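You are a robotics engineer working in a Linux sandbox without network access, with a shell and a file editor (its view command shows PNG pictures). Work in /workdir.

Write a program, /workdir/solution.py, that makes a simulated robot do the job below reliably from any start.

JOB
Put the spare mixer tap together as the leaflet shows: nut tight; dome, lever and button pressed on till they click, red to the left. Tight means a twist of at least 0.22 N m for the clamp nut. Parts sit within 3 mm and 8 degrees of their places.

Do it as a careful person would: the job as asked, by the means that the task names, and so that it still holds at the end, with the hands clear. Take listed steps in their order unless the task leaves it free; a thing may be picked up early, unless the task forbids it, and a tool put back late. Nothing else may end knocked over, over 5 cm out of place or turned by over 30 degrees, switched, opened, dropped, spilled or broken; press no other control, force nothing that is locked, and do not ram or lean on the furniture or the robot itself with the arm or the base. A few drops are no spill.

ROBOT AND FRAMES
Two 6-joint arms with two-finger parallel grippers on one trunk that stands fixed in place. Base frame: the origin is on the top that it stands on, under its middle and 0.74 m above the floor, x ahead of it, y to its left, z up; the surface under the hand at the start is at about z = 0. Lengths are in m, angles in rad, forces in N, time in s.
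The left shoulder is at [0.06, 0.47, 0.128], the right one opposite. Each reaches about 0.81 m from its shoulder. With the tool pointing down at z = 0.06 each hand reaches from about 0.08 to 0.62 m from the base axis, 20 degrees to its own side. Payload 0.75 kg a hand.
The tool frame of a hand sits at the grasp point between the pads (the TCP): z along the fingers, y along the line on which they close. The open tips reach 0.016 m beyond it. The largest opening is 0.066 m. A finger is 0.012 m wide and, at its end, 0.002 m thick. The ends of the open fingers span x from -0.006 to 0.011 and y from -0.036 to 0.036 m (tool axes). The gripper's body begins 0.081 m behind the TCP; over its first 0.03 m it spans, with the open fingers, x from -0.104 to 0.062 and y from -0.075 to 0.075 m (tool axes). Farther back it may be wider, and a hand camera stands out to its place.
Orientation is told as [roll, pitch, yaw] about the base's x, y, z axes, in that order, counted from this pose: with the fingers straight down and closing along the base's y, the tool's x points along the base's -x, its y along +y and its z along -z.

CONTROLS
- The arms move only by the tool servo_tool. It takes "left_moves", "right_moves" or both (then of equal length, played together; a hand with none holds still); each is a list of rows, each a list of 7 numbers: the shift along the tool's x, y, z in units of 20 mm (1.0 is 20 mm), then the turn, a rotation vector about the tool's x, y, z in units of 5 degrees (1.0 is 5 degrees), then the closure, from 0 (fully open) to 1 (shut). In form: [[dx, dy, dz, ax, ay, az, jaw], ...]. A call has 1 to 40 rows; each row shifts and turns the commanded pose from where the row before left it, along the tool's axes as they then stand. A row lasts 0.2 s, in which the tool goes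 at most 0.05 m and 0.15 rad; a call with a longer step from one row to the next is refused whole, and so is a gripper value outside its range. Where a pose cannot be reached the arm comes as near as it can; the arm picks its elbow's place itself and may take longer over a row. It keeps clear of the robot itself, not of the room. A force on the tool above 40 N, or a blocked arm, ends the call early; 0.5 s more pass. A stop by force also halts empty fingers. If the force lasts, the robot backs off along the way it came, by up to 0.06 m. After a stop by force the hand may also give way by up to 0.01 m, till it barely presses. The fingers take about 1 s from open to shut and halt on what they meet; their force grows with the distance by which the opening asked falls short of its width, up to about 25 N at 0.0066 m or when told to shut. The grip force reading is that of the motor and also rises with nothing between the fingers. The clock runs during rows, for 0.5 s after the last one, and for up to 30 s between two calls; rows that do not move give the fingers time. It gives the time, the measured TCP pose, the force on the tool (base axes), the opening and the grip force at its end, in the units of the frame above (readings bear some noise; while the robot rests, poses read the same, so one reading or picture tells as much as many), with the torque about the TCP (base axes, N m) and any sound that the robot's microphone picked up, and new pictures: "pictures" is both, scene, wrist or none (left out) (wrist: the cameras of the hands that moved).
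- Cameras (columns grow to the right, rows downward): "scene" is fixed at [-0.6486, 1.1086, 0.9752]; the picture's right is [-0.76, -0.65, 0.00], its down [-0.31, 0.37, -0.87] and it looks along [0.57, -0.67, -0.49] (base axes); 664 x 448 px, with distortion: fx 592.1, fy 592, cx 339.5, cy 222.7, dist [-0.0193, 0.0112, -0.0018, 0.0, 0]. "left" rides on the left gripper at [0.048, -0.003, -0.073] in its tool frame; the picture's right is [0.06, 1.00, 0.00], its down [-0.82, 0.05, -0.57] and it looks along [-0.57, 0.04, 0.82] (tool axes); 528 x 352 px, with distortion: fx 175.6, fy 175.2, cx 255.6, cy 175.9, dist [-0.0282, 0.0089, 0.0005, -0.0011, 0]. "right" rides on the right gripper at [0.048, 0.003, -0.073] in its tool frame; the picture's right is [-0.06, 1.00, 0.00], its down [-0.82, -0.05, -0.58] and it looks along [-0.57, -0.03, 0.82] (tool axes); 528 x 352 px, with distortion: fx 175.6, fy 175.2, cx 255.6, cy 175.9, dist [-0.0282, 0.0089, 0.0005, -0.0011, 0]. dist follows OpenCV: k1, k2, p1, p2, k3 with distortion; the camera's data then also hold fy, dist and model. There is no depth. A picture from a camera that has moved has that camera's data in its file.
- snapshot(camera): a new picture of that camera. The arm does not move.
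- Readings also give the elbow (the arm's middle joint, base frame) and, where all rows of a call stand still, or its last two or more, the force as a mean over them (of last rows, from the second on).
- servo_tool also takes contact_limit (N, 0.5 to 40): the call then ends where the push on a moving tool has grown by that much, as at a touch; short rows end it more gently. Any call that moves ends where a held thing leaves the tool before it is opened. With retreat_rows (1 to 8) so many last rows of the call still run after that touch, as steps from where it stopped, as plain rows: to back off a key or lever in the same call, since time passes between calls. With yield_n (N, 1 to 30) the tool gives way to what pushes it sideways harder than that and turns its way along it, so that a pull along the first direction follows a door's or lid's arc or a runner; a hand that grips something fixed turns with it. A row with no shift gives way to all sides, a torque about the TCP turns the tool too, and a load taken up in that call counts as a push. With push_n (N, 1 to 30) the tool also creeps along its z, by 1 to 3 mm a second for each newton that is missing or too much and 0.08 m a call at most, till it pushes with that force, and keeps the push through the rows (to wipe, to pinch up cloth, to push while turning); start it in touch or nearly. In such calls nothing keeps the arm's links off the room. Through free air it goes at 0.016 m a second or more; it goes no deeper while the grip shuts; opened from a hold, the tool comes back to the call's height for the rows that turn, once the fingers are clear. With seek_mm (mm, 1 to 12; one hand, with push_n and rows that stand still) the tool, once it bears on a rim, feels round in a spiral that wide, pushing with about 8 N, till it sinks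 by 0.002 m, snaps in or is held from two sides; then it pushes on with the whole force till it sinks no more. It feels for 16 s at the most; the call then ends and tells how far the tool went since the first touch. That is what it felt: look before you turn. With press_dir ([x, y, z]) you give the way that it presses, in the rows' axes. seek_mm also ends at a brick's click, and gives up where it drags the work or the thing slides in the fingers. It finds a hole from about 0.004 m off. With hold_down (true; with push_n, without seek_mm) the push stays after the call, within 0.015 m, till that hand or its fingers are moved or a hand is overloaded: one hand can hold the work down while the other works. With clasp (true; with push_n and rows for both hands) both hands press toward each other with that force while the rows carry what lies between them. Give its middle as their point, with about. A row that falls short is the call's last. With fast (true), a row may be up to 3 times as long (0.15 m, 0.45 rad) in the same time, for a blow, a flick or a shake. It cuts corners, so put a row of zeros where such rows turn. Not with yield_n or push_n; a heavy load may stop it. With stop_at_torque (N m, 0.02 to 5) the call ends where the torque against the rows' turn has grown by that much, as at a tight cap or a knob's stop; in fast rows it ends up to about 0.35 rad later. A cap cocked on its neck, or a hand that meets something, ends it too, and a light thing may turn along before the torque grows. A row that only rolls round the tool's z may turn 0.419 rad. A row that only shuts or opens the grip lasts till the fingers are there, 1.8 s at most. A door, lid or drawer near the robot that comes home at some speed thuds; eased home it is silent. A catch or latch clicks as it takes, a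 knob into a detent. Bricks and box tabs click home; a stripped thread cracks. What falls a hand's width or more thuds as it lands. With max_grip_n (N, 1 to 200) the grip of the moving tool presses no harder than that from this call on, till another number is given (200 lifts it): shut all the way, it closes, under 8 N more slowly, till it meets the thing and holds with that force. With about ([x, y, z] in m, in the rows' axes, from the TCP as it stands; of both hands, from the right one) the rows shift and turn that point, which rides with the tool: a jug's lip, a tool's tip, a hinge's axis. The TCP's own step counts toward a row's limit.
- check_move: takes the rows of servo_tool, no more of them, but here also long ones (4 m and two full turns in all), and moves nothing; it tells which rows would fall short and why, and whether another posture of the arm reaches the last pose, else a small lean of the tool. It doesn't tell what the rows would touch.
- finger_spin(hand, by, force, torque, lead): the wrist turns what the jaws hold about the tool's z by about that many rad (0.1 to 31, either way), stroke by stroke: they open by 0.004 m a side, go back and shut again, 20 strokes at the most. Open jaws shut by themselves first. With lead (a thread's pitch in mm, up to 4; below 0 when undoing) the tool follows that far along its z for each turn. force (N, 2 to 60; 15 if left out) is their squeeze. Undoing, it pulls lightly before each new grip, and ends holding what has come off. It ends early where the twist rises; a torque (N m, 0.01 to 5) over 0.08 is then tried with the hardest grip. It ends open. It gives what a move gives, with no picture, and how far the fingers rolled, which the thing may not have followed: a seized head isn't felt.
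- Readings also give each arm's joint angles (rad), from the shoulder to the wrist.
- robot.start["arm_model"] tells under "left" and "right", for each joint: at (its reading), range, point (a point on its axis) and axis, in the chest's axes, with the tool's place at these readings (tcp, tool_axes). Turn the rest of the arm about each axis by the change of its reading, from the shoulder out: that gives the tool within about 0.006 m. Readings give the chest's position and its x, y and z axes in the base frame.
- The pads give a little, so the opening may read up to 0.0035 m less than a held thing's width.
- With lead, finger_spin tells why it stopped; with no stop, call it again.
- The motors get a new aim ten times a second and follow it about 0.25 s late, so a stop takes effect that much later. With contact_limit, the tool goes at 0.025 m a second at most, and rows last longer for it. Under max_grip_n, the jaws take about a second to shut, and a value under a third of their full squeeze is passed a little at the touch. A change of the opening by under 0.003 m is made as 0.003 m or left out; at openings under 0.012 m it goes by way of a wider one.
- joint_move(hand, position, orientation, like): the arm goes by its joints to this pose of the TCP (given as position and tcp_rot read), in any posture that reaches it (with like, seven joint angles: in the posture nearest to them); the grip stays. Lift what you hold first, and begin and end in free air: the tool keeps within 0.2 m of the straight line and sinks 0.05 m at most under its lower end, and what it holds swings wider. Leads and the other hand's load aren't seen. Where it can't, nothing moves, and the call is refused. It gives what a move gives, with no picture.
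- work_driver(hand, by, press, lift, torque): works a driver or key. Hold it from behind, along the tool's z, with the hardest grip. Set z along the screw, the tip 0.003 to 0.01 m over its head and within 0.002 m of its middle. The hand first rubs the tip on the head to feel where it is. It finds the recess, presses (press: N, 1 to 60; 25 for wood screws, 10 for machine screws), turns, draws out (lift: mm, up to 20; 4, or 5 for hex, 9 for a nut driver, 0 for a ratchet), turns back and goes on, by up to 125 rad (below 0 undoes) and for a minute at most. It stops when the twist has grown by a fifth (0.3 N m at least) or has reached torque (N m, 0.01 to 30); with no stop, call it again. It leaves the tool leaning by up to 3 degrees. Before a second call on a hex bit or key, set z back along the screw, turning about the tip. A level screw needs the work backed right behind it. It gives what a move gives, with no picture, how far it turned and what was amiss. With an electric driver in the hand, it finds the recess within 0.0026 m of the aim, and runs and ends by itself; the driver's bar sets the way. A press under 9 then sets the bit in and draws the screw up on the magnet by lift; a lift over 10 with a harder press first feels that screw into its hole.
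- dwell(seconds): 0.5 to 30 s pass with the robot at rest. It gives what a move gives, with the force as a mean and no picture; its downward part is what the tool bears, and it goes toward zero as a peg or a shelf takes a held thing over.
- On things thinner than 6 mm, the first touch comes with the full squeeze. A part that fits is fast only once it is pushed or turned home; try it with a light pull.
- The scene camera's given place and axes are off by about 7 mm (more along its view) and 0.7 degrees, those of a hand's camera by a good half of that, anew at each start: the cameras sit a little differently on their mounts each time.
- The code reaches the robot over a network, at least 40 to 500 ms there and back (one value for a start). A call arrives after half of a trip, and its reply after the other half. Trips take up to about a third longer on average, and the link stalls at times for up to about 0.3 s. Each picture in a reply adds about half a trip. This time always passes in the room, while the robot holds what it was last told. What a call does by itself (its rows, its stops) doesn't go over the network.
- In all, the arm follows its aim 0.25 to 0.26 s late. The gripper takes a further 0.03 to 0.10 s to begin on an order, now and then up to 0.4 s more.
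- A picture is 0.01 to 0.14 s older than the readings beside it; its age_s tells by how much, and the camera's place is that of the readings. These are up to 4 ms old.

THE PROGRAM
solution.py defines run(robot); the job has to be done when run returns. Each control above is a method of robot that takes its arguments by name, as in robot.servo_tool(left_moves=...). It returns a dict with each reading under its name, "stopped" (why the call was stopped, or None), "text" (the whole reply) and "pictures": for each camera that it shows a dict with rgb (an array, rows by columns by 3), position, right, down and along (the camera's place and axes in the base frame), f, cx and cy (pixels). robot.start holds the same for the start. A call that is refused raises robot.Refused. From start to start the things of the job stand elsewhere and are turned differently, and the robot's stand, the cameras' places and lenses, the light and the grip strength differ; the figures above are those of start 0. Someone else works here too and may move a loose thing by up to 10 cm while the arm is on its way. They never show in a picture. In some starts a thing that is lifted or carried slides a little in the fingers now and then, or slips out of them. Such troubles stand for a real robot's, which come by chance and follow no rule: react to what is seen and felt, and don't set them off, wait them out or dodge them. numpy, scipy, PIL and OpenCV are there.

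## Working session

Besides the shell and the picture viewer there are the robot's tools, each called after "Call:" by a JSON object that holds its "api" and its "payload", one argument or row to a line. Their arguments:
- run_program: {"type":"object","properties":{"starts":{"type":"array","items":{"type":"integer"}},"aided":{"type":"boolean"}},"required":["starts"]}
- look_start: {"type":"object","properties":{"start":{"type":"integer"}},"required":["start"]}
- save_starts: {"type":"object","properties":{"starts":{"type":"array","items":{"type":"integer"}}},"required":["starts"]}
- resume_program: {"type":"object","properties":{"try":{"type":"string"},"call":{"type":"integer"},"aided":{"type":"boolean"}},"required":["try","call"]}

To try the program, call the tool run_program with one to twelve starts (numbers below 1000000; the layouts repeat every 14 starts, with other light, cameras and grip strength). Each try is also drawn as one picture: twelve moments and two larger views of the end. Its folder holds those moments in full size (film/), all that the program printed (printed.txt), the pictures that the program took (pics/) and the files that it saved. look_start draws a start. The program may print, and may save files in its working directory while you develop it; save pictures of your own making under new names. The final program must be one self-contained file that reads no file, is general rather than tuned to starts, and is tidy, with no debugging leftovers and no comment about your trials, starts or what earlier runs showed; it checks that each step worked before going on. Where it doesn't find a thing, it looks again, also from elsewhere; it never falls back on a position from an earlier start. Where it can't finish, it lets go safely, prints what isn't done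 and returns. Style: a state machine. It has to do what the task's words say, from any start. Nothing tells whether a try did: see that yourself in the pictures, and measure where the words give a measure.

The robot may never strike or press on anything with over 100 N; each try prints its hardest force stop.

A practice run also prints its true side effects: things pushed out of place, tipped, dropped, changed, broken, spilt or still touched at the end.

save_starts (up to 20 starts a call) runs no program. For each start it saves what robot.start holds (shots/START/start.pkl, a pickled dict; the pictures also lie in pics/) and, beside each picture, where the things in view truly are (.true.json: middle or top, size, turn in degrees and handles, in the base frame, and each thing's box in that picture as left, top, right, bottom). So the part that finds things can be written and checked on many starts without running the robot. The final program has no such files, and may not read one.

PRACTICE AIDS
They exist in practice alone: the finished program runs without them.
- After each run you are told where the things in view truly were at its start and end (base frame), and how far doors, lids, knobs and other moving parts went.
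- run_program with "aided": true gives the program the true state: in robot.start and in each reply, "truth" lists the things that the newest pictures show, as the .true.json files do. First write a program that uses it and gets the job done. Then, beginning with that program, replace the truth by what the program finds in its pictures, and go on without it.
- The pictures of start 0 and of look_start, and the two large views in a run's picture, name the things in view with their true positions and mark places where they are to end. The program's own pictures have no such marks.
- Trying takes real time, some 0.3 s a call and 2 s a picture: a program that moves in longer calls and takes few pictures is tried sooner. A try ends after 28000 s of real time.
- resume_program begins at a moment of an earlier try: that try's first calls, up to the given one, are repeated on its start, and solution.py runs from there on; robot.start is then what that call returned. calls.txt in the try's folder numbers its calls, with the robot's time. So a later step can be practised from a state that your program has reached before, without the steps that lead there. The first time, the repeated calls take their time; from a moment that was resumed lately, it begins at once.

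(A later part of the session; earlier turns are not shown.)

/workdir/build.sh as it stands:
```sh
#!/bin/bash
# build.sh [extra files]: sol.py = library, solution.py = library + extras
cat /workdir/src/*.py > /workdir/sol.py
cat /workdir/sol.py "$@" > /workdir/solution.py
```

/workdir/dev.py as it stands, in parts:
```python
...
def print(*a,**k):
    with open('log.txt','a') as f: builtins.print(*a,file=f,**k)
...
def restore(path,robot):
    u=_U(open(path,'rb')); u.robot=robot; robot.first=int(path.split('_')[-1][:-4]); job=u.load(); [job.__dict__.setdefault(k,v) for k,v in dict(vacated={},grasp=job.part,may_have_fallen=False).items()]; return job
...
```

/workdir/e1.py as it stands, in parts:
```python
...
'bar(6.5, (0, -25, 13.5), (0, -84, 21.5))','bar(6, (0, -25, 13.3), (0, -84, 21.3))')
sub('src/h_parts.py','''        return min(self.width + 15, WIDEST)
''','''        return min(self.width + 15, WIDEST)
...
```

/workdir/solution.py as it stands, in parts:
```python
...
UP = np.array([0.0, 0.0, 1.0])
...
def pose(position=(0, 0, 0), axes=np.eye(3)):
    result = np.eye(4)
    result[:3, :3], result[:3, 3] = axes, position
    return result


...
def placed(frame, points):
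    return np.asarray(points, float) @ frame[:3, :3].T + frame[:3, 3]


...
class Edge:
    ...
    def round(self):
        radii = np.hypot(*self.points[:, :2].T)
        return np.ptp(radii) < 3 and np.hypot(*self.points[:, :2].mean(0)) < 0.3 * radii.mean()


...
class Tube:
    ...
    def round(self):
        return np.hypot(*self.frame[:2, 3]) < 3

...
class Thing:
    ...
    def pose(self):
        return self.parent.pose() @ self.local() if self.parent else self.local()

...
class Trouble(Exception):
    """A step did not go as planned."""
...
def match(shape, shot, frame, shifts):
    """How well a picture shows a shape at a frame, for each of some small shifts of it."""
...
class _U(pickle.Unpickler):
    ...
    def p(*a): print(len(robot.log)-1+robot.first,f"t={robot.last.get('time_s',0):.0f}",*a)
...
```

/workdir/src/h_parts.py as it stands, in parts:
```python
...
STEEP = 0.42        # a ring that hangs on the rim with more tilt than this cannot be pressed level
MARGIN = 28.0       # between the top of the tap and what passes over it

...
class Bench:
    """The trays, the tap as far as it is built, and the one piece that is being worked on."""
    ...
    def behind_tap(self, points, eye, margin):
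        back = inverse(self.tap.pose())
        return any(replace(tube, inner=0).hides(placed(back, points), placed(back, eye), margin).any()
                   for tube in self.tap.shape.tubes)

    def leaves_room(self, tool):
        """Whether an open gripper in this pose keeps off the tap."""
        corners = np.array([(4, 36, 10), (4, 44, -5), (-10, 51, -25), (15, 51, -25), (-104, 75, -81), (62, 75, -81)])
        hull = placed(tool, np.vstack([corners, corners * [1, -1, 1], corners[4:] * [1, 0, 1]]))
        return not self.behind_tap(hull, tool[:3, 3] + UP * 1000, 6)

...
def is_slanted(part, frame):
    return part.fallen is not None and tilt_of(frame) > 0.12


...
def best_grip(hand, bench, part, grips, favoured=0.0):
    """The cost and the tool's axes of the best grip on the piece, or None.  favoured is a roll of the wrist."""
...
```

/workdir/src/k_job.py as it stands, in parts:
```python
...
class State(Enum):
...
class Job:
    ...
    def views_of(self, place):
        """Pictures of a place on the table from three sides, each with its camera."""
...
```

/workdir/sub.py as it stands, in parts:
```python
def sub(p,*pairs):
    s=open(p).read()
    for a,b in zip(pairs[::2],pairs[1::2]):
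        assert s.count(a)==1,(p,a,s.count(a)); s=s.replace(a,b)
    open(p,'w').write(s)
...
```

```bash
cd /workdir && sed -n 1,420p src/k_job.py
```

```text
# ---------------------------------------------------------------- the job

class State(Enum):
    SURVEY = auto()
    FIND = auto()
    PICK = auto()
    LIFT_FALLEN = auto()
    HAND_OVER = auto()
    CARRY = auto()
    SET = auto()
    FASTEN = auto()
    CHECK = auto()
    RECOVER = auto()
    GIVE_UP = auto()
    CLEAR = auto()
    DONE = auto()


class Job:
    """Each state is the method of its name, and returns the next state."""

    MOST_TROUBLES = 8       # with one part

    def __init__(self, robot):
        self.robot = robot
        belief = Belief()
        self.hands = [Hand(robot, side, belief) for side in ("left", "right")]
        self.bench = Bench(belief)
        self.hand, self.tap, self.piece = self.hands[0], self.bench.tap, self.bench.piece
        self.waiting = list(PARTS)
        self.vacated = {}           # for each hand, a level place from which it has taken a part
        self.state = State.SURVEY
        self.begin_part()

    def begin_part(self):
        self.part = self.waiting[0]
        self.bench.take_up(self.part)
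        self.last_seen = np.array([330.0, 250 * self.part.side, 0])
        self.turn = 0.0             # of the piece on the tap
        self.grasp = self.part      # or self.part.fallen, while the piece is held as it fell
        self.picked_at = None
        self.fastened = self.may_have_fallen = False
        self.troubles = self.carries = 0

    def run(self):
        while self.state is not State.DONE:
            self.step()
        if self.waiting:
            print("Not done:", ", ".join(part.name for part in self.waiting))

    def step(self):
        try:
            self.state = getattr(self, self.state.name.lower())()
        except (Trouble, self.robot.Refused, np.linalg.LinAlgError) as trouble:
            print(f"{self.part.name}, {self.state.name.lower()}: {trouble}")
            self.troubles += 1
            onward = State.RECOVER if self.troubles <= self.MOST_TROUBLES else State.GIVE_UP
            self.state = {State.GIVE_UP: State.CLEAR, State.CLEAR: State.DONE}.get(self.state, onward)

    # -------- states

    def survey(self):
        for hand in self.hands:
            shot = Shot(hand, self.robot.start["pictures"][hand.side])
            calibrate(shot)
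            self.bench.survey(shot)
        return State.FIND

    def find(self):
        if not self.tap.known:
            self.look_for(self.tap, np.array([330.0, 0, 0]))
        self.bench.take_up(self.part)
        try:
            self.look_for(self.piece, self.last_seen)
        except Trouble:
            if self.carries and self.is_on_tap():
                return State.FASTEN
            self.troubles += 3
            self.may_have_fallen = True
            raise
        self.last_seen = self.piece.pose()[:3, 3]
        if self.piece.shape is CARTRIDGE:
            self.find_key()
        return State.PICK if self.piece.shape is self.part.shape else State.LIFT_FALLEN

    def pick(self):
        part, piece = self.part, self.piece
        favoured = (0, 0, 0.9, -0.9, 1.6)[self.troubles % 5]
        plans = [(best_grip(hand, self.bench, part, part.grips, favoured), hand) for hand in self.hands]
        plans = [(plan[0] + 0.3 * (hand.sign * self.last_seen[1] < 0), plan[1], hand) for plan, hand in plans if plan]
        if not plans:
            raise Trouble("no hand can take it to the tap")
        _, axes, hand = min(plans, key=lambda plan: plan[0])
        self.use(hand)
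        hand.gap = WIDEST
        goal = self.way_in(axes)
        self.travel(goal(100))
        self.look(piece)
        hand.move(goal(45))
        self.look(piece)
        if part.pad and tilt_of(piece.pose()) < 0.1:
            self.settle()
        if part.shape is SEAL:
            axes = self.free_seal()
            goal = self.way_in(axes)
        self.close_in(goal, part, piece)
        upright = pose(piece.pose()[:3, 3]) @ turned(yaw_of(piece.pose()))
        if not part.pad and not self.may_have_fallen:
            self.vacated[hand] = upright[:3, 3]
        if part.shape is SEAL:
            piece.put(inverse(grip_pose(part, upright, axes)) @ upright, doubt(2, 2, 0.06), hand)
        else:
            piece.hand_over(hand, doubt(1.2, 0.6, part.wobble + 0.05 * is_slanted(part, piece.pose()), 0.02))
        self.lift()
        self.look(piece)
        return State.CARRY

    def lift_fallen(self):
        piece, plan = self.piece, best_fallen_grip(self.hands, self.bench, self.part)
        if plan is None:
            raise Trouble("no hand can lift it as it lies")
        hand, grip = plan

        def goal(gap):
            return piece.pose() @ grip @ pose(-UP * max(gap + 17, 0))

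        self.use(hand)
        hand.gap = WIDEST
        self.travel(goal(80))
        self.look()
        hand.move(goal(40))
        self.look()
        self.close_in(goal, self.part.fallen)
        piece.hand_over(hand, doubt(2, 2, 0.08, 0.08))
        self.lift()
        self.look()
        return State.HAND_OVER

    def hand_over(self):
        """Holds the fallen piece up to the other hand, which takes it by its top."""
        part, piece, giver = self.part, self.piece, self.hand
        taker = self.hands[giver is self.hands[0]]
        self.carries += 1
        plan = best_meeting(giver, taker, self.bench, part, piece.local())
        if plan is None:
            raise Trouble("the hands cannot meet")
        frame, axes = plan
        self.travel(giver.stance(MEETING + (0, 130 * giver.sign, -50)))
        giver.move(frame @ inverse(piece.local()))
        self.feel()
        piece.shape, taker.gap, self.hand = part.shape, WIDEST, taker
        piece.loosen(doubt(2, 2, 0.05, 0.05))
        try:
            goal = self.way_in(axes)
            for gap in (80, 45, 25):
                taker.move(goal(gap), pace=20)
                self.look(piece)
            self.close_in(goal, part, piece)
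            self.feel()
            piece.hand_over(taker, doubt(1.2, 1, 0.03, 0.03))
        finally:
            holder, self.hand = piece.parent, taker if piece.parent is giver else giver
            self.grasp = part if holder is taker else part.fallen
            try:
                self.hand.grip(WIDEST)
                self.hand.move(self.hand.pose() @ pose(-70 * UP), pace=10)
            finally:
                self.use(holder)
        self.park()
        place, held = self.vacated.get(taker, self.last_seen), inverse(piece.local())
        self.picked_at, self.carries = pose(place) @ turned(taker.outward(place) - tool_yaw(held)) @ held, 0
        self.look(piece)
        if part.shape is not CARTRIDGE:
            return State.CARRY
        self.put_down()     # its key can be found only when it stands free
        self.last_seen = place
        return State.FIND

    def carry(self):
        hand = self.hand
        self.carries += 1
        for _ in range(3):
            plan = best_turn(hand, self.bench, self.part, self.piece.local(), 0.5)
            if plan is None:
                raise Trouble("the tap is out of reach with this grip")
            self.turn = plan[1]
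            self.travel(self.holding_at(self.bench.clearance()))
            self.tap.loosen(doubt(2, 0, 0, 0.02))
            self.piece.loosen(doubt(0.3, 0.3, self.part.wobble, 0.005))
            if self.look(self.piece)[self.tap]:
                return State.SET
            self.look_for(self.tap, self.tap.pose()[:3, 3])
            self.use(hand)
        raise Trouble("the tap is not seen under it")

    def set(self):
        hand, part = self.hand, self.part
        hand.move(self.holding_at(part.rim + 14), pace=6)
        self.look(self.piece, self.tap)
        for shift, twist in (((0, 0), 0), ((0, 0), 0), ((0.7, 0), 2), ((-0.7, 0), -2), ((0, 0.7), 4), ((0, -0.7), -4)):
            def goal(height):
                return self.holding_at(height, shift, np.radians(twist))

            for gap in (9, 7):
                hand.move(goal(part.rim + gap), pace=3, onward=True)
                self.look(self.piece, self.tap)
            if self.lay_seal() if part.shape is SEAL else self.slide_on(goal):
                return State.FASTEN
            hand.move(goal(part.rim + 9), pace=4)
            self.tap.loosen(doubt(1, 0, 0, 0.01))
            self.piece.loosen(doubt(0.7, 1, part.wobble + 0.005, 0.02))
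            self.look(self.piece, self.tap)
        raise Trouble("it does not go onto the tap")

    def fasten(self):
        part = self.part
        if part.shape is NUT:
            self.fastened = self.screw()
        elif part.clicks:
            if part.shape is BUTTON and not self.fastened:
                self.swing()
            self.fastened = self.fastened or self.press(50)
        else:
            self.unhook()
            if part.rest > part.seat or not self.is_seated():
                self.press(42 if part.rest > part.seat else 22)
            if part.shape is SPOUT:
                self.swing()
            self.fastened = True
        return State.CHECK

    def check(self):
        part, bench = self.part, self.bench
        self.inspect()
        if not self.is_seated():
            raise Trouble("it is not down in its place")
        if not self.fastened:
            raise Trouble("it is not fast")
        if part.shape is SPOUT:
            self.view_spout()
        turn = yaw_of(self.piece.local())
        if abs(turn) > 0.1 and (part.keyed or part.swivels):
            raise Trouble("it does not face the front")
        bench.seated.append((part, self.resting(part.seat, turn)))
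        bench.restack()
        self.piece.forget()
        self.waiting.pop(0)
        if not self.waiting:
            return State.CLEAR
        self.begin_part()
        return State.FIND

    def recover(self):
        hand, piece = self.hand, self.piece
        if piece.parent is hand and self.holds():
            if self.carries < 2:
                return State.CARRY if self.grasp is self.part else State.HAND_OVER
            self.put_down()
        if piece.known:
            self.last_seen = piece.pose()[:3, 3]
        at_tap = piece.parent and np.hypot(*(self.last_seen - self.tap.pose()[:3, 3])[:2]) < 45
        self.may_have_fallen |= piece.parent is not None
        if piece.parent is hand:
            piece.forget()
        hand.grip(hand.opening + 14)
        self.withdraw()
        return State.FASTEN if at_tap and self.is_on_tap() else State.FIND

    def give_up(self):
        if self.piece.parent is self.hand and self.holds():
            self.put_down()
        return State.CLEAR

    def clear(self):
        self.hand.grip(WIDEST)
        self.park()
        return State.DONE

    # -------- getting about

    def lowest(self, tool):
        """The height of the fingertips or of the foot of their load."""
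        height = placed(tool, TIPS)[2]
        return min(height, (tool @ self.piece.local())[2, 3]) if self.piece.parent is self.hand else height

    def level(self):
        """The height at which the hand passes over all things."""
        top = self.part.rest + self.part.height if self.piece.parent is self.tap else 0
        return max(self.bench.clearance(), top + MARGIN)

    def lifted(self, tool):
        above = raised(tool, max(self.level() - self.lowest(tool), 0))
        return above if self.hand.posture(above) is not None else self.hand.stance(placed(above, TIPS))

    def withdraw(self):
        self.hand.move(self.lifted(self.hand.pose()), pace=12)

    def travel(self, goal):
        if goal is None:
            raise Trouble("a place is out of reach")
        self.hand.move(self.lifted(self.hand.pose()), self.lifted(goal), goal)

    def park(self):
        hand = self.hand
        place = pose((230, 300 * hand.sign, 230), tool_axes(-0.6 * hand.sign, 0))
        if np.linalg.norm(difference(place, hand.pose())[:3]) > 30:
            self.travel(place)

    def use(self, hand):
        """Works on with this hand, and has the other out of its way."""
        self.hand = self.hands[hand is self.hands[0]]
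        self.park()
        self.hand = hand

    # -------- looking

    def look(self, *needed):
        found = self.bench.update(self.hand.shot())
        if self.piece.parent is self.hand:
            self.feel()
        for thing in needed:
            if not found[thing]:
                raise Trouble(f"the {thing.name} is not seen where it should be")
        return found

    def look_for(self, thing, guess):
        """Takes the empty hands from view to view, those near a guess first, till they have found a thing."""
        views = [(hand, pose((x, y * hand.sign, 210), tool_axes(0, 0))) for hand in self.hands
                 for x in (190, 280, 370, 450) for y in (60, 250, 380) if self.piece.parent is not hand]
        views = sorted((view for view in views if view[0].reaches(view[1])),
                       key=lambda view: np.abs(view[1][:2, 3] - guess[:2]) @ [1, 0.7])
        for hand, view in views:
            self.use(hand)
            hand.gap = WIDEST
            self.travel(view)
            shot = hand.shot()
            found = self.bench.survey(shot)
            if found[thing] or thing is self.piece and self.spot_piece(shot):
                return
        raise Trouble(f"the {thing.name} is nowhere to be seen")

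    def views_of(self, place):
        """Pictures of a place on the table from three sides, each with its camera."""
        views = []
        for hand in sorted(self.hands, key=lambda hand: -hand.sign * place[1]):
            outward = hand.outward(place)
            for offset in ((0, -100), (0, 100), (-50, 0), (10, 0)):
                spot = place * [1, 1, 0] + rotation(UP * outward) @ (*offset, max(self.level(), 150))
                tool = hand.stance(spot, outward)
                if len(views) < 3 and tool is not None and hand.clears_body(tool):
                    self.use(hand)
                    hand.gap = WIDEST
                    self.travel(tool)
                    shot = hand.shot()
                    self.bench.update(shot)
                    views.append((shot, hand.camera()))
        return views

    def spot_piece(self, shot):
        """Searches a picture for the piece.  If it may have fallen, finds out from close by how it lies."""
        piece, fallen, bench = self.piece, self.part.fallen, self.bench
        upright = bench.spot(piece, shot, self.part.pad)
        if not (fallen and self.may_have_fallen):
            return upright
        shape, score, frame = fallen.shape, fallen.score, piece.pose() if upright else None
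        if not upright:
            places = self.hand.pose()[:3, 3] + square(100, 3)
            score, frame = search_fallen(shape, fallen.attitudes, [(shot, self.hand.camera())], bench.floor, places)[0]
        views = self.views_of(placed(frame, shape.centre)) if score > 0.8 * fallen.score else []
        if len(views) < 2:
            return upright
        fits = search_fallen(shape, fallen.attitudes, views, bench.floor, placed(frame, [shape.centre]))
        score, frame = max(fits, key=lambda fit: fit[0] * (1.15 if upright and tilt_of(fit[1]) < 0.35 else 1))
        if score < fallen.score or upright and tilt_of(frame) * np.ptp(shape.points[:, 1]) < 18:
            return upright
        piece.put(frame, doubt(3, 3, 0.1, 0.06))
        piece.shape = self.part.shape if tilt_of(frame) < 1 else shape
        bench.update(views[-1][0])
        return True

    def settle(self):
        """Decides from its height whether the piece is on its pad."""
        frame = self.piece.pose()
        floor = self.bench.floor(frame[None, :3, 3])[0]
        surprise = min((floor + pad - frame[2, 3] for pad in (0, self.part.pad)), key=abs)
        self.piece.belief.measure(np.linalg.solve(twist_map(frame), self.piece.jacobian())[2:3], [surprise], [0.3])

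    def find_key(self):
        """Tells where the cartridge has its key, by looking at its flank from side after side."""
        hand, piece = self.hand, self.piece
        for side in np.radians([180, 90, 270, 0, 135, 225, 45, 315]):
            middle, yaw = piece.pose()[:3, 3], side + np.pi / 2
            yaw += np.pi * (abs(wrap(yaw - hand.outward(middle))) > np.pi / 2)
            view = pose(middle + 125 * heading(side) + 35 * heading(yaw) + UP * 110, tool_axes(yaw, 0))
            if hand.reaches(view) and self.bench.leaves_room(view) and hand.clears_body(view):
                self.travel(view)
                shot = hand.shot()
                turn = key_turn(shot, piece.pose()) if self.bench.update(shot)[piece] else None
                if turn is not None:
                    piece.put(piece.pose() @ turned(turn), doubt(2, 0.3, 0.003, 0.05))
                    self.bench.update(shot)
                    return
        raise Trouble("the cartridge's key is not seen")

    def view_tap(self):
        """Looks at the tap aslant.  Returns the picture and what was found in it."""
        for _ in range(2):
            above = self.bench.on_axis(self.level())
            self.withdraw()
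            self.hand.gap = WIDEST
            self.travel(self.hand.stance(above - 70 * heading(self.hand.outward(above))))
            self.tap.loosen(doubt(1.5, 0, 0, 0.015))
            shot = self.hand.shot()
            found = self.bench.update(shot)
            if found[self.tap]:
                return shot, found
            self.look_for(self.tap, above)
        raise Trouble("the tap is not seen")

    def view_spout(self):
```

```bash
cd /workdir && sed -n 420,720p src/k_job.py
```

```text
    def view_spout(self):
        """Looks at the spout with its arm across the picture, where no finger hides it."""
        hand, above = self.hand, self.bench.on_axis(self.level() + 20)
        outward = hand.outward(above)
        yaw = outward + wrap(2 * (yaw_of(self.piece.pose()) - outward)) / 2
        tools = [hand.stance(above + 25 * heading(yaw) - back * heading(outward), yaw) for back in (0, 30, 60)]
        tools = [tool for tool in tools if tool is not None]
        if tools:
            self.travel(min(tools, key=lambda tool: lean_of(tool) > 0.3))
            self.look(self.tap)

    def inspect(self):
        if not self.is_on_tap():
            raise Trouble("it is not seen on the tap")

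    def is_on_tap(self):
        """Looks for the piece on the tap.  A ring that is not down may hang in any way, and is searched for."""
        shot, found = self.view_tap()
        followed = found[self.piece] and (self.is_seated() or not self.part.is_ring)
        return followed or self.bench.spot_on_tap(self.part, shot, self.turn)

    def slant_on_rim(self):
        """The tilt of a ring that hangs on the tap's rim; nought for any other piece."""
        frame = self.piece.local()
        return tilt_of(frame) if self.part.is_ring and frame[2, 3] > BODY_TOP - 18 else 0.0

    def is_seated(self):
        frame = self.piece.local()
        return frame[2, 3] < self.part.seat + 3 and tilt_of(frame) < 0.12

    # -------- handling

    def regard(self, grips):
        plan = best_grip(self.hand, self.bench, self.part, grips)
        if plan is None:
            raise Trouble("the hand cannot take it to the tap")
        return plan[1]

    def way_in(self, axes):
        """The tool's pose for each gap between the fingertips and the top of the piece."""
        part, piece = self.part, self.piece
        if not is_slanted(part, piece.pose()):
            return lambda gap: backed_off(grip_pose(part, piece.pose(), axes), part.over, gap)
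        grip = inverse(piece.pose()) @ grip_pose(part, piece.pose(), axes)
        return lambda gap: piece.pose() @ backed_off(grip, part.over, gap)

    def close_in(self, goal, grasp, *needed):
        """Takes the fingers the last of the way round the piece, and shuts them."""
        hand, self.grasp = self.hand, grasp
        hand.move(goal(12), pace=10)
        self.look(*needed)
        hand.gap = wide_of(grasp.width)
        hand.move(goal(4), pace=4, onward=True)
        hand.home_in(goal(-np.inf), 2.5 if self.part.pad else 1.2)
        self.look()
        hand.grip(0, self.part.force)

    def lift(self):
        self.feel()
        self.picked_at, self.carries = self.hand.pose(), 0
        self.hand.move(raised(self.picked_at, 7), pace=3)
        self.hand.move(raised(self.picked_at, 45), pace=10, onward=True)
        self.piece.loosen(doubt(0.3, 0.3, self.part.wobble, 0.005))

    def holds(self):
        return -4 < self.hand.opening - self.grasp.width < 4

    def feel(self):
        if not self.holds():
            raise Trouble("the fingers do not hold it")

    def free_seal(self):
        """Tips the seal off its peg with one finger, so that its wall can be pinched.  Returns the axes for that."""
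        hand, piece = self.hand, self.piece
        middle, normal = piece.pose()[:3, 3], piece.pose()[:3, 2]
        tray_yaw = yaw_of(self.bench.trays[0].pose()) if self.bench.trays[0].known else 0
        yaw = tray_yaw + np.round((hand.outward(middle) - tray_yaw) / (np.pi / 6)) * np.pi / 6
        side, axes = heading(yaw - np.pi / 2), tool_axes(yaw, 0) @ rotation([-np.pi / 6, 0, 0])

        def finger_at(radius, height):
            return pose(piece.pose()[:3, 3] + radius * side + UP * height - axes @ [3, -12, 16.5], axes)

        if tilt_of(piece.pose()) > 0.1:
            yaw = np.arctan2(normal[1], normal[0]) - np.pi / 2
        elif middle[2] > self.bench.floor(middle[None])[0] + 4:
            hand.gap = 24
            for step, pace in (((45, 38), 30), ((34, 10), 8)):
                hand.move(finger_at(*step), pace=pace)
                self.look(piece)
            for step in ((30, -4), (23.5, -4.5)):
                hand.move(finger_at(*step), pace=3, onward=True)
            hand.move(finger_at(23.5, 1), finger_at(18, 6), pace=2, onward=True)
            hand.move(finger_at(24, 8), finger_at(26, 23), pace=4)
            piece.put(pose(piece.pose()[:3, 3] - 7.5 * side, rotation(0.27 * np.cross(side, UP))), doubt(2, 1.5, 0.07))
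        hand.gap = 20
        return self.regard([(yaw - yaw_of(piece.pose()), 0)])

    def resting(self, height, turn):
        """The piece's pose on the tap when it is let go."""
        return pose(UP * height) @ turned(turn) @ (SPOUT_DROOP if self.part.shape is SPOUT else np.eye(4))

    def holding_at(self, height, shift=(0, 0), twist=0.0):
        """The tool's pose that holds the piece upright at a height on the tap."""
        return self.tap.pose() @ pose((*shift, height)) @ turned(self.turn + twist) @ inverse(self.piece.local())

    def lay_seal(self):
        """Lets the seal go in line with the rim, which the fingertips cannot pass.  Returns whether it did."""
        level = self.holding_at(BODY_TOP)
        toward_fingers = unit((placed(level, TIPS) - self.bench.on_axis(BODY_TOP)) * [1, 1, 0])
        goal = pose(0.8 * toward_fingers + UP * (self.bench.on_axis(BODY_TOP)[2] - self.lowest(level) + 2.7)) @ level
        self.hand.home_in(goal, 1.8, 0.7, 10)
        if not self.hand.is_at(goal, 1.0, 2.5):
            return False
        self.let_go(self.part.rest, doubt(1, 1.5, 0.1))
        self.inspect()
        return True

    def slide_on(self, goal):
        """Lowers the piece onto the tap.  Returns whether it went on, and is let go."""
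        hand, part, clicks = self.hand, self.part, self.hand.clicks
        if not hand.is_at(goal(part.rim + 5), 0.6, 4):
            hand.home_in(goal(part.rim + 5), 4, 0.6)
        height = hand.sink(goal, part.rim + 4, part.rest - 2 * (part.shape is not BUTTON), 12)
        self.fastened = hand.clicks > clicks
        self.feel()
        if height > max(part.rim - 4, part.rest + 2.5) or height > part.rest + 4 and part.rest > part.seat:
            return False
        self.let_go(max(part.rest, height - 4), doubt(0.3, 1.5, 0.006, 0.05))
        self.inspect()
        return True

    def let_go(self, height, sigmas):
        """Opens, and takes the piece to be at this height on the tap."""
        frame = self.resting(height, yaw_of(inverse(self.tap.pose()) @ self.piece.pose()))
        self.hand.grip(self.part.width + (9 if self.part.shape is SEAL else 14))
        self.piece.put(frame, sigmas, self.tap)

    def put_down(self):
        """Sets what the hand still holds down where it came from, and opens."""
        self.travel(raised(self.picked_at, 20))
        self.hand.sink(lambda height: raised(self.picked_at, height), 20, -8, 6)
        self.piece.forget()
        self.hand.grip(self.grasp.width + 14)
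        self.withdraw()

    def over_tap(self, spare=0.0):
        """Brings a hand over the tap that need not lean far, its fingers along the slope of the piece if it has one.

        It has that much reach to spare there.  Returns the tool's axes."""
        above, normal, options = self.bench.on_axis(self.level()), self.piece.pose()[:3, 2], []
        for hand in self.hands:
            outward = hand.outward(above)
            for roll in (0, 0.5, -0.5, 1, -1, 1.5, -1.5) if tilt_of(self.piece.pose()) > 0.06 else (0,):
                tool = hand.stance(above + spare * heading(outward), outward + roll)
                if tool is not None:
                    cost = lean_of(tool) + 0.1 * (hand is not self.hand) + 0.1 * abs(roll)
                    options.append((cost + 3 * abs(normal @ heading(outward + roll)), hand, tool[:3, :3]))
        if not options:
            raise Trouble("the tap is out of reach")
        _, hand, axes = min(options, key=lambda option: option[0])
        hand.gap = WIDEST
        if hand is not self.hand:       # it first finds from well above how far it is from its readings
            self.use(hand)
            self.travel(hand.stance(above + 50 * UP - 50 * heading(hand.outward(above))))
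            self.look()
        self.travel(tips_at(self.bench.on_axis(self.level()), axes))
        self.look(self.tap)
        return axes

    def unhook(self):
        """Draws the high side of a ring that hangs steeply out to the rim, with the shut fingers in its hole."""
        for _ in range(3):
            if self.slant_on_rim() < STEEP:
                return
            axes = self.over_tap(25)
            hand, low = self.hand, unit(self.piece.pose()[:3, 2] * [1, 1, 0])

            def goal(aside, height):
                return tips_at(self.bench.on_axis(BODY_TOP + height) + aside * low, axes)

            hand.gap = 0
            hand.move(goal(14, 20), pace=8)
            self.look(self.tap)
            hand.home_in(goal(14, 2), 1.2)
            for aside in (2, -9, -16, -20):
                hand.move(goal(aside, 1.5), pace=3, onward=True)
            hand.move(goal(-13, 6), goal(-13, 20), pace=4)
            self.piece.forget()
            self.inspect()
        if self.slant_on_rim() > 1.3 * STEEP:
            raise Trouble("it hangs on the rim")

    def press(self, lead):
        """Presses the piece down with both fingertips; a ring that has caught on the rim is first pressed level.

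        Returns whether it clicked."""
        axes = self.over_tap()
        hand, part, piece = self.hand, self.part, self.piece
        gap, top = part.press

        def goal(height):
            return tips_at(self.bench.on_axis(height), axes)

        begin, clicks = max(piece.local()[2, 3] + part.height, BODY_TOP + 3) + 6, hand.clicks
        caught = self.slant_on_rim() > 0.2
        hand.gap = gap - 7 * caught
        hand.move(goal(begin + 9), pace=8)
        self.look(self.tap)
        hand.home_in(goal(begin), 4)
        height = begin
        if caught:
            height = hand.sink(goal, begin, BODY_TOP - 6, 8)
            hand.grip(gap)
        height = hand.sink(goal, height, part.seat + top - 12, lead, 10 if part.clicks and self.troubles else 4)
        hand.move(goal(begin + 9), pace=10)
        stuck = height - top > part.seat + 3
        piece.put(self.resting(height - top if stuck else part.seat, yaw_of(piece.local())),
                  doubt(0.3, 3, 0.15, 0.02) if stuck else doubt(0.3, 1.5, 0.006, 0.02), self.tap)
        return hand.clicks > clicks

    def stroke(self, turn, rise, pitch, **options):
        """Grips the piece round the tap's axis and turns it by as much of a turn as the wrist allows.

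        Returns how far it turned, and whether it came to a stop that held at a second try."""
        hand, part = self.hand, self.part
        outward, height = hand.outward(self.tap.pose()[:3, 3]), self.piece.local()[2, 3]

        def goal(yaw, above):
            return grip_pose(part, self.tap.pose() @ pose(UP * (height + rise + above)), tool_axes(yaw, lean))

        for lean, half in [(0, 2.4)] + [(lean, half) for lean in LEANS[1:] for half in (1.3, 0.9)]:
            if hand.reaches(*(goal(outward + roll, 14) for roll in (-half, 0, half))):
                break
        starts = outward + np.linspace(-half, half, 17)
        if part.shape is SPOUT:
            starts = starts[np.abs(np.sin(starts - yaw_of(self.piece.pose()))) > 0.65]
        ends = np.clip(starts + turn, outward - half, outward + half)
        best = np.argmax(np.abs(ends - starts) - 0.01 * np.abs(starts + ends - 2 * outward))
        start, end = starts[best], ends[best]

        def arc(first, last):
            return [goal(yaw, pitch * (yaw - start) / (2 * np.pi) - 1)
                    for yaw in np.linspace(first, last, int(abs(last - first) / 0.4) + 2)[1:]]

        def reached():
            return outward + wrap(tool_yaw(hand.pose()) - outward)

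        hand.move(goal(outward, 14), goal(start, 14), pace=10)
        self.look(self.tap)
        hand.move(goal(start, 6), pace=4, onward=True)
        hand.home_in(goal(start, 0), 2.2)
        hand.grip(0)
        self.feel()
        before, firm = reached(), False
        if hand.move(*arc(start, end), pace=3, onward=True, **options):
            stop = reached()
            firm = hand.move(*arc(stop, max(stop - 0.5, outward - 2.8)), pace=3, onward=True, **options)
        self.feel()
        done = reached() - before
        hand.grip(WIDEST)
        hand.move(goal(reached(), 14), goal(outward, 14), pace=8)
        frame = self.resting(max(height + pitch * done / (2 * np.pi), part.seat), yaw_of(self.piece.local()) + done)
        self.piece.put(frame, doubt(0.3, 0.5, 0.006, 0.06), self.tap)
        self.tap.loosen(doubt(2, 0, 0, 0.03))
        return done, firm

    def screw(self):
        """Turns the nut down till it is tight.  Returns whether it is."""
        self.over_tap()
        total = 0.0
        while total > -12 * np.pi:
            done, firm = self.stroke(-2 * np.pi, 1.5, NUT_PITCH, stop_at_torque=NUT_TORQUE)
            total += min(done, -1)
            if firm:
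                return True
        return False

    def swing(self):
        """Turns the spout or the button till it faces the front."""
        is_spout = self.part.shape is SPOUT
        for _ in range(5):
            if is_spout:
                self.view_spout()
            turn = yaw_of(self.piece.local())
            if abs(turn) < (0.03 if is_spout else 0.045):
                break
            self.over_tap()
            if is_spout:
                self.stroke(swing_to_front(self.tap.pose(), turn) if abs(turn) > 0.5 else -turn, -2, 0)
            else:
                self.stroke(-turn, 1, 0)
            self.inspect()


def run(robot):
    Job(robot).run()
```

```bash
cd /workdir && cat t43.py && cat src/g_tumble.py && cat res.sh && cat dev.py x5.py
```

```text
from solution import *
import solution as S
class R:
    Refused=Exception
    def check_move(s,**k): return {'text':''}
for ck in (297,335):
    job=restore(f'runs/090_start25/ck_{ck}.pkl',R()); b=job.bench; part=job.part
    fr=b.piece.pose(); print('piece',fr[:3,3],np.degrees(yaw_of(fr)),np.degrees(tilt_of(fr)),fr[:3,2],'tap',b.tap.pose()[:3,3])
    for hand in job.hands:
        print(hand.side,best_grip(hand,b,part,part.grips))
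        if ck!=297: continue
        for angle,_ in part.grips:
            for lean in LEANS:
                axes=fr[:3,:3]@tool_axes(angle,lean); tool=grip_pose(part,fr,axes)
                print('  ',round(angle,1),round(np.degrees(lean)),'lean_of %.0f'%np.degrees(lean_of(axes)),'room',b.leaves_room(tool),'reach',hand.reaches(tool,raised(tool,b.clearance())),'floor',b.clears_floor(tool,66),'strain %.1f'%hand.strain(tool,tool@pose(-100*UP)),'turn',best_turn(hand,b,part,inverse(tool)@fr,0.63) is not None, 'tap top in tool',placed(inverse(tool),b.on_axis(108)).round())
    print('fallen grip',best_fallen_grip(job.hands,b,part) is not None)
# ---------------------------------------------------------------- searching for a part that has fallen

def evidence(shape, views, frame, shifts):
    """Like match, but over several pictures, each with its camera, and the higher the more of them a pose explains."""
    total = np.zeros(len(shifts))
    for shot, camera in views:
        to_camera = inverse(camera) @ frame
        eye, moves = inverse(to_camera)[:3, 3], np.float32(shifts @ camera[:3, :3])[:, None]
        points, tangents, _, _ = shape.outline(eye)
        near = placed(to_camera, points)
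        in_view = shot.shows(shot.pixels(near)) & (near[:, 2] > 40)
        weights = in_view * np.linalg.norm(np.cross(tangents, unit(eye - points)), axis=1)
        total += (shot.runs_along(near, tangents @ to_camera[:3, :3].T, moves) - 0.2) @ weights * 2 / len(shape.points)
        points, _, looks, number = shape.visible(shape.paints, eye)
        spots = shot.pixels(np.float32(placed(to_camera, points)) + moves)
        for paint in set(number):
            agreement = sample(shot.evidence(looks[number == paint][0]), spots[:, number == paint])
            total += 0.3 * agreement.mean(1) / len(set(number))
    return total / len(views)


def best_shift(shape, views, frame, shifts, penalties=0.0):
    scores = evidence(shape, views, frame, shifts) - penalties
    return scores.max(), pose(shifts[scores.argmax()]) @ frame


def ranked(fits):
    return sorted(fits, key=lambda fit: -fit[0])


def first_guesses(shape, attitude, views, floor, places):
    """The best few poses of a shape that lies in an attitude, turned in any way, within 50 mm of one of some places."""
    centre, cell, guesses = shape.centre, square(48.3, 30), []
    arms = (shape.points - centre) @ attitude.T
    for place in places:
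        shifts = place + cell + UP * (floor(place + cell)[:, None] - arms[:, 2].min())
        for yaw in np.arange(0, 2 * np.pi, 9 / np.abs(arms).max()):
            frame = pose(shifts.mean(0)) @ turned(yaw) @ pose(-attitude @ centre, attitude)
            guesses.append(best_shift(shape, views[-1:], frame, shifts - shifts.mean(0)))
    rays = [(frame, placed(frame, centre) - views[-1][1][:3, 3]) for _, frame in ranked(guesses)[:16]]
    return ranked(best_shift(shape, views, frame, np.outer(range(-10, 31, 5), ray / ray[2])) for frame, ray in rays)[:3]


def polish(shape, views, floor, frame):
    """The score and the pose to which a random search leads from a frame.  The shape should touch the floor."""
    random, centre, best = np.random.default_rng(0), shape.centre, (-np.inf, frame)
    for scale in np.geomspace(1, 0.1, 100):
        trial = best[1] @ pose(centre, rotation(0.25 * scale * random.random() * random.normal(size=3))) @ pose(-centre)
        shifts, points = 4 * scale * random.normal(size=(60, 3)), placed(trial, shape.points)
        gaps = (points[:, 2] - floor(points)).min() + shifts[:, 2]
        best = ranked([best, best_shift(shape, views, trial, shifts, 0.002 * np.maximum(gaps, -10 * (gaps + 3)))])[0]
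    return best


def search_fallen(shape, attitudes, views, floor, places):
    """The scores and poses, best first, of a shape that lies in about one of some attitudes near one of some places."""
    return ranked(polish(shape, views, floor, frame) for attitude in attitudes
                  for _, frame in first_guesses(shape, attitude, views, floor, places * [1, 1, 0]))


#!/bin/bash
# res.sh run call "stop expression in job"
printf "RESUME='/workdir/runs/%s/ck_%03d.pkl'\nSTOP=lambda job: %s\n" "$1" "$2" "${3:-False}" > /workdir/r.py
/workdir/build.sh /workdir/dev.py /workdir/x5.py /workdir/r.py
# ---- dev harness
import pickle,time,os,traceback,builtins
def print(*a,**k):
    with open('log.txt','a') as f: builtins.print(*a,file=f,**k)
if not os.getcwd().startswith('/workdir/runs'): print=builtins.print
np.set_printoptions(precision=2,suppress=True,linewidth=220)
SH={'tap body':BODY,'base seal':SEAL,'chrome plinth':PLINTH,'bearing ring':RING,'swivel spout':SPOUT,'tap cartridge':CARTRIDGE,'clamp nut':NUT,'chrome dome':DOME,'tap lever':LEVER,'index button':BUTTON,'green tray':tray('green'),'yellow tray':tray('yellow')}
OFF={'swivel spout':62.5,'tap lever':32.5,'tap cartridge':1.5}
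def truth_pose(t):
    return pose((t['centre'][0]*1e3,t['centre'][1]*1e3,t['foot_top_z'][0]*1e3))@turned(np.radians(t['yaw']))@pose((0,OFF.get(t['name'],0),0))
def extra(r): return [l for l in r['text'].split('\n') if not l.startswith(('time_s','left_','right_','chest','stops so far'))and 'joints allow' not in l and l.strip()]
class Log:
    def __init__(s,robot):
        s._r=robot; s.start=robot.start; s.Refused=robot.Refused; s.log=[('start',{},s.pack(robot.start),None)]; s.note=None; s.last=robot.start
    def pack(s,r):
        r=dict(r); r['pictures']={c:{**p,'rgb':cv2.imencode('.png',p['rgb'])[1]} for c,p in (r.get('pictures') or {}).items() if c!='scene'}; return r
    def __getattr__(s,n):
        f=getattr(s._r,n)
        def g(**k):
            r=f(**k); s.log.append((n,k,s.pack(r),s.note))
            if n=='check_move':
                if 'body' in r['text']: print('   >>',len(s.log)-1,'check: body')
                return r
            s.last=r
            if extra(r): print('   >>',len(s.log)-1,n,extra(r))
            return r
        return g
    def save(s): pickle.dump(s.log,open('log.pkl','wb'))
def load_log(run):
    L=pickle.load(open(run+'/log.pkl','rb'))
    for e in L:
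        for p in (e[2].get('pictures') or {}).values():
            if p['rgb'].ndim<3: p['rgb']=cv2.imdecode(p['rgb'],1)
    return L
def draw(shot,things,k=2):
    im=cv2.resize(shot.rgb[...,::-1],None,fx=k,fy=k,interpolation=cv2.INTER_CUBIC)
    for t in things:
        if t.known:
            for u in Outline(t,shot,things).spots: cv2.circle(im,(int((u[0]+.5)*k*16),int((u[1]+.5)*k*16)),6*k,(255,0,255),-1,cv2.LINE_AA,4)
    return im
def truth_things(B,truth,sig=.4):
    order=['green tray','yellow tray','tap body']; things=[]
    for t in sorted(truth,key=lambda t:order.index(t['name']) if t['name'] in order else 9):
        if t['name'] in SH and 'yaw' in t:
            th=Thing(B,t['name'],SH[t['name']],0); th.put(truth_pose(t),doubt(sig if t['name'] not in OFF else 1,.1,.001,.006)); things.append(th)
    return things
DEG=np.array([1,1,1,57.3,57.3,57.3])
class _P(pickle.Pickler):
    def persistent_id(s,o):
        if isinstance(o,Log): return ('robot',)
        if isinstance(o,Enum): return ('enum',type(o).__name__,o.name)
        if isinstance(o,type) and globals().get(o.__name__) is o and o.__module__==Log.__module__: return ('g',o.__name__)
        if isinstance(o,Shape):
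            for k,v in globals().items():
                if v is o: return ('g',k)
        if type(o).__name__=='Fallen': return ('g',[k for k,v in globals().items() if v is o][0])
        if type(o).__name__=='Part':
            return ('part',[i for i,p in enumerate(PARTS) if p is o][0])
class _U(pickle.Unpickler):
    def persistent_load(s,k):
        return s.robot if k[0]=='robot' else globals()[k[1]][k[2]] if k[0]=='enum' else PARTS[k[1]] if k[0]=='part' else globals()[k[1]]
def checkpoint(job,robot,what=''):
    n=len(robot.log)-1+robot.first; _P(open(f'ck_{n:03d}.pkl','wb')).dump(job); print('CHECKPOINT',n,what)
def restore(path,robot):
    u=_U(open(path,'rb')); u.robot=robot; robot.first=int(path.split('_')[-1][:-4]); job=u.load(); [job.__dict__.setdefault(k,v) for k,v in dict(vacated={},grasp=job.part,may_have_fallen=False).items()]; return job
Log.first=0
# ---- dev tracing
RESUME=None
def trace(job,robot):
    g=globals()
    def p(*a): print(len(robot.log)-1+robot.first,f"t={robot.last.get('time_s',0):.0f}",*a)
    def truth(t):
        c=[u for u in robot.last.get('truth',[]) if SH.get(u['name']) is (BODY if t is job.tap else job.part.shape)]
        if not c or not t.known: return ''
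        u=min(c,key=lambda u:np.linalg.norm(np.array(u['centre'])*1e3-t.pose()[:3,3]))
        if 'yaw' not in u: return ''
        if u.get('tilt',0)>12 and job.part.fallen: return 'centre err %s tilt %.0f true %s'%((placed(t.pose(),job.part.fallen.shape.centre)-np.array(u['centre'])*1e3).round(1),np.degrees(tilt_of(t.pose())),u['tilt'])
        e=difference(t.pose(),truth_pose(u))*DEG
        return '%s err %s y%.0f true z%.0f tilt%s'%(t.name.split()[-1],e[:3].round(1),e[5],u['foot_top_z'][0]*1e3,u.get('tilt'))
    shares={}
    f0=g['follow']
    def follow(thing,*a):
        q=f0(thing,*a)
        if q is not None: shares[thing.name.split()[0 if 'tray' in thing.name else -1]]=round(float(q),2)
        return q
    g['follow']=follow
    u0=Bench.update
    def update(b,shot):
        shares.clear(); r=u0(b,shot); t=job.piece; rel=''
        if t.known and job.tap.known and np.hypot(*(t.pose()-job.tap.pose())[:2,3])<20:
            e=inverse(job.tap.pose())@t.pose(); rel='ON %s y%.1f t%.1f'%(e[:3,3].round(1),np.degrees(yaw_of(e)),np.degrees(tilt_of(e)))
        p('look',shot.hand.side[0],' '.join(f'{k}:{v}' for k,v in shares.items()),rel,'|',truth(t),'|',truth(job.tap) if rel else '')
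        cv2.imwrite(f'o_{len(robot.log)-1+robot.first:03d}.jpg',draw(shot,b.things),[1,80]); return r
    Bench.update=update
    s0=g['search']
    def search(shape,*a):
        r=s0(shape,*a); p('search',[(round(float(s),2),*map(int,f[:2,3]),int(np.degrees(yaw_of(f)))) for s,f in r]); return r
    g['search']=search
    s1=g['search_fallen']
    def search_fallen(shape,a,V,*b):
        r=s1(shape,a,V,*b); p('fallen',len(V),[(round(float(s),2),*map(int,placed(f,shape.centre)),int(np.degrees(tilt_of(f)))) for s,f in r[:9:2]]); return r
    g['search_fallen']=search_fallen
    o0=Bench.spot_on_tap
    def spot_on_tap(b,*a):
        r=o0(b,*a); p('ON TAP?',r,(b.piece.local()[:3,3],round(np.degrees(tilt_of(b.piece.local())))) if b.piece.known else ''); return r
    Bench.spot_on_tap=spot_on_tap
    for name in ('key_turn','button_turn','spout_turn'):
        def wrapped(*a,f=g[name],name=name):
            r=f(*a); p('   ',name,None if r is None else '%.1f'%np.degrees(wrap(r))); return r
        g[name]=wrapped
    m0=Hand.move
    def move(h,*goals,**k):
        r=m0(h,*goals,**k)
        if k.get('onward'):
            e=difference(h.pose(),goals[-1]); o=heading(h.outward(h.pose()[:3,3])); F=np.array(robot.last[h.side+'_force'])
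            p('   step z%.1f e[%.1f %.1f %.1f] lead %.1f op %.1f F[%.0f %.0f]'%(job.lowest(h.pose()),e[:3]@o,e[:3]@np.cross(UP,o),e[2],h.lead(),h.opening,F@o,F[2]),'lean %.0f roll %.0f'%(np.degrees(np.arccos(-h.pose()[2,2])),np.degrees(wrap(tool_yaw(h.pose())-h.outward(h.pose()[:3,3])))),np.round(robot.last[h.side+'_ft_torque'][2],2) if 'stop_at_torque' in k else '')
        return r
    Hand.move=move
    g0=Hand.grip
    def grip(h,*a):
        g0(h,*a); p('grip',a,'->',h.opening)
    Hand.grip=grip
    while job.state is not State.DONE and not (STOP and STOP(job)):
        p('==',job.part.name,job.state.name); _P(open(f'ck_{len(robot.log)-1+robot.first:03d}.pkl','wb')).dump(job)
        job.step()
    p('== END waiting',len(job.waiting))
STOP=None
def run(robot):
    robot=Log(robot)
    try: trace(restore(RESUME,robot) if RESUME else Job(robot),robot)
    except Exception: print(traceback.format_exc()); builtins.print(traceback.format_exc()[-300:])
    finally: robot.save()
```

```bash
cd /workdir && cp -r src bak/src_090 && cat sub.py && ls runs | tail -40 && cat src/e_hand.py | sed -n 1,80p
```

```text
def sub(p,*pairs):
    s=open(p).read()
    for a,b in zip(pairs[::2],pairs[1::2]):
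        assert s.count(a)==1,(p,a,s.count(a)); s=s.replace(a,b)
    open(p,'w').write(s)
def between(p,a,b,new):
    s=open(p).read(); assert s.count(a)==1,(a,s.count(a)); i=s.index(a); j=s.index(b,i+1) if b else len(s); open(p,'w').write(s[:i]+new+s[j:])
083_start65
083_start66
083_start67
083_start68
083_start69
083_start70
083_start71
083_start72
084_start62
085_start66
086_start67
087_start69
088_start73
088_start74
088_start75
088_start76
088_start77
088_start78
088_start79
088_start80
088_start81
088_start82
088_start83
088_start84
089_start0
089_start1
089_start11
089_start13
089_start2
089_start3
089_start4
089_start5
090_start1
090_start16
090_start20
090_start25
090_start26
090_start3
090_start4
090_start5
# ---------------------------------------------------------------- arms

JOINTS = [0, 1, 3, 4, 5, 6]
WIDEST, FULL_GRIP = 66.0, 200
LEANS = np.radians(np.arange(0, 41, 5))


class Chain:
    """An arm as its readings tell it."""

    def __init__(self, start, side):
        model, chest = start["arm_model"][side], np.array(start["chest position"])
        self.rest = np.array(model["at"])[JOINTS]
        self.points = 1000 * (np.array(model["point"])[JOINTS] + chest)
        self.axes = unit(np.array(model["axis"])[JOINTS])
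        tool = Rotation.from_matrix(np.transpose(model["tool_axes"])).as_matrix()
        self.tool = pose(1000 * (model["tcp"] + chest), tool)
        self.limits = np.array(model["range"])[JOINTS] + [0.12, -0.12]
        self.limits[2, 0] = 0.42

    def forward(self, joints):
        """The tool's pose, and a point on each joint's axis with that axis."""
        turn, shift, points, axes = np.eye(3), np.zeros(3), [], []
        for point, axis, angle in zip(self.points, self.axes, joints - self.rest):
            point, axis = turn @ point + shift, turn @ axis
            step = rotation(axis * angle)
            turn, shift = step @ turn, step @ (shift - point) + point
            points.append(point)
            axes.append(axis)
        return pose(shift, turn) @ self.tool, np.array(points), np.array(axes)

    def solve(self, goal, joints):
        """Joint angles near the given ones that bring the tool to the goal, or None."""
        scale = np.array([1, 1, 1, 300, 300, 300])
        for _ in range(40):
            tool, points, axes = self.forward(joints)
            error = difference(goal, tool) * scale
            if np.abs(error).max() < 1e-3:
                return joints
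            jacobian = np.vstack([np.cross(axes, tool[:3, 3] - points).T, 300 * axes.T])
            step = np.linalg.solve(jacobian.T @ jacobian + np.eye(6), jacobian.T @ error)
            joints = joints + step * min(1, 0.4 / np.abs(step).max())
        return None

    def loads(self, joints):
        """A rough measure, in N m, of the arm's weight on each joint."""
        tool, points, axes = self.forward(joints)
        middles = (points[1] + points[2]) / 2, (points[2] + points[4]) / 2, (points[4] + tool[:3, 3]) / 2
        return sum(0.0085 * (np.cross(UP, middle - points) * axes).sum(1) * (np.arange(6) <= last)
                   for middle, last in zip(middles, (1, 2, 5)))


class Arm:
    """Where a hand and its camera truly are."""

    WANDER = np.array([0.8, 0.8, 0.8, 0.004, 0.004, 0.004])

    def __init__(self, start, side, belief):
        self.side, self.belief = side, belief
        self.sign = 1 if side == "left" else -1
        self.chain = Chain(start, side)
        self.offset, self.sag = belief.add([0.03] * 6), belief.add([0.012] * 6)
        self.stand, self.wander = belief.add(doubt(3, 3, 0.006, 0.006)), belief.add(self.WANDER)
        self.mounting = belief.add([4, 3, 4.5, 0.004, 0.004, 0.004])
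        s = self.sign
        axes = np.transpose([(0.0599 * s, 0.9982, 0), (-0.8167, 0.0489 * s, -0.575), (-0.5739, 0.0346 * s, 0.8182)])
        self.drawn_mount = pose((47.6, -2.8 * s, -73.5), Rotation.from_matrix(axes).as_matrix())
        self.joints = self.chain.rest
        self.read(start)

    def read(self, reply):
        axes = Rotation.from_euler("xyz", reply[self.side + "_tcp_rot"]).as_matrix() @ FINGERS_DOWN
        self.reading = pose(1000 * np.array(reply[self.side + "_position"]), axes)
        self.opening = 1000 * reply[self.side + "_grip_width"]
        coarse = np.array(reply[self.side + "_joint angles"])[JOINTS]
        joints = self.chain.solve(self.reading, coarse)
        joints = coarse if joints is None else joints
        self.belief.fade(self.wander, np.exp(-np.linalg.norm(joints - self.joints) / 1.5 - 0.002), self.WANDER)
        self.joints, self.loads = joints, self.chain.loads(joints)
```

```bash
cd /workdir && cat > ed2.py <<'EOF'
from sub import *
sub('src/h_parts.py',
'''        corners = np.array([(4, 36, 10), (4, 44, -5), (-10, 51, -25), (15, 51, -25), (-104, 75, -81), (62, 75, -81)])
        hull = placed(tool, np.vstack([corners, corners * [1, -1, 1], corners[4:] * [1, 0, 1]]))
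''',
'''        fingers = [(4, 36, 10), (4, 44, -5), (-10, 51, -25), (15, 51, -25), (-14, 53, -55), (20, 53, -55)]
        side = np.array(fingers + [(x, y, -81) for x in (-104, -20, 62) for y in (0, 75)])
        hull = placed(tool, np.vstack([side, side * [1, -1, 1]]))
''')
sub('src/k_job.py',
'''        if not plans:
            raise Trouble("no hand can take it to the tap")
''',
'''        if not plans and is_slanted(part, piece.pose()):
            piece.shape = part.fallen.shape
            return State.LIFT_FALLEN
        if not plans:
            raise Trouble("no hand can take it to the tap")
''',
'''        views = self.views_of(placed(frame, shape.centre)) if score > 0.8 * fallen.score else []
''',
'''        middle = placed(frame, shape.centre)
        likely = upright or score > 0.8 * fallen.score and np.hypot(*(middle - self.last_seen)[:2]) < FARTHEST_FALL
        views = self.views_of(middle) if likely else []
''',
'''bench.floor, placed(frame, [shape.centre]))''','''bench.floor, middle[None])''')
sub('src/h_parts.py','''MARGIN = 28.0 ''','''FARTHEST_FALL = 280.0       # how far from where it was last seen a part may come to lie
MARGIN = 28.0 ''')
EOF
python ed2.py && ./build.sh dev.py && cat > t44.py <<'EOF'
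from solution import *
import solution as S, glob, re, sys
from multiprocessing import Pool
class R:
    Refused=Exception
    def check_move(s,**k): return {'text':''}
new=Bench.leaves_room
def old(self,tool):
    corners = np.array([(4, 36, 10), (4, 44, -5), (-10, 51, -25), (15, 51, -25), (-104, 75, -81), (62, 75, -81)])
    hull = placed(tool, np.vstack([corners, corners * [1, -1, 1], corners[4:] * [1, 0, 1]]))
    return not self.behind_tap(hull, tool[:3, 3] + UP * 1000, 6)
def one(run):
    out=[]
    for l in open(run+'/log.txt'):
        m=re.match(r'(\d+) t=\d+ == (.*) PICK',l)
        if not m: continue
        try: job=restore(f'{run}/ck_{int(m[1]):03d}.pkl',R())
        except Exception as e: out.append(f'{run} {m[1]} err {e}'); continue
        if job.state is not State.PICK: continue
        res=[]
        for f in (old,new):
            Bench.leaves_room=f
            res.append([best_grip(h,job.bench,job.part,job.part.grips) for h in job.hands])
        c=[[None if p is None else round(p[0],2) for p in r] for r in res]
        if c[0]!=c[1]: out.append(f'{run} {m[1]} {m[2]} {c}')
    return run,out
if __name__=='__main__':
    runs=sorted(glob.glob('runs/083_*')+glob.glob('runs/090_*')+glob.glob('runs/089_*'))
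    with Pool(4) as p:
        for r,o in p.imap(one,runs): print(r,*o,sep='\n   ')
EOF
nproc; timeout 550 python t44.py 2>&1 | tail -70
```

```text
2
runs/083_start61
runs/083_start62
runs/083_start63
runs/083_start64
   runs/083_start64 407 chrome dome [[None, np.float64(0.09)], [None, np.float64(0.1)]]
runs/083_start65
runs/083_start66
runs/083_start67
runs/083_start68
runs/083_start69
runs/083_start70
   runs/083_start70 238 upper bearing ring [[np.float64(0.09), None], [np.float64(0.1), None]]
runs/083_start71
runs/083_start72
runs/089_start0
   runs/089_start0 333 upper bearing ring [[np.float64(0.09), None], [np.float64(0.1), None]]
runs/089_start1
runs/089_start11
runs/089_start13
runs/089_start2
runs/089_start3
runs/089_start4
runs/089_start5
runs/090_start1
runs/090_start16
runs/090_start20
runs/090_start25
   runs/090_start25 297 swivel spout [[None, np.float64(0.59)], [None, None]]
   runs/090_start25 335 swivel spout [[None, np.float64(0.65)], [None, None]]
runs/090_start26
runs/090_start3
runs/090_start4
runs/090_start5
```

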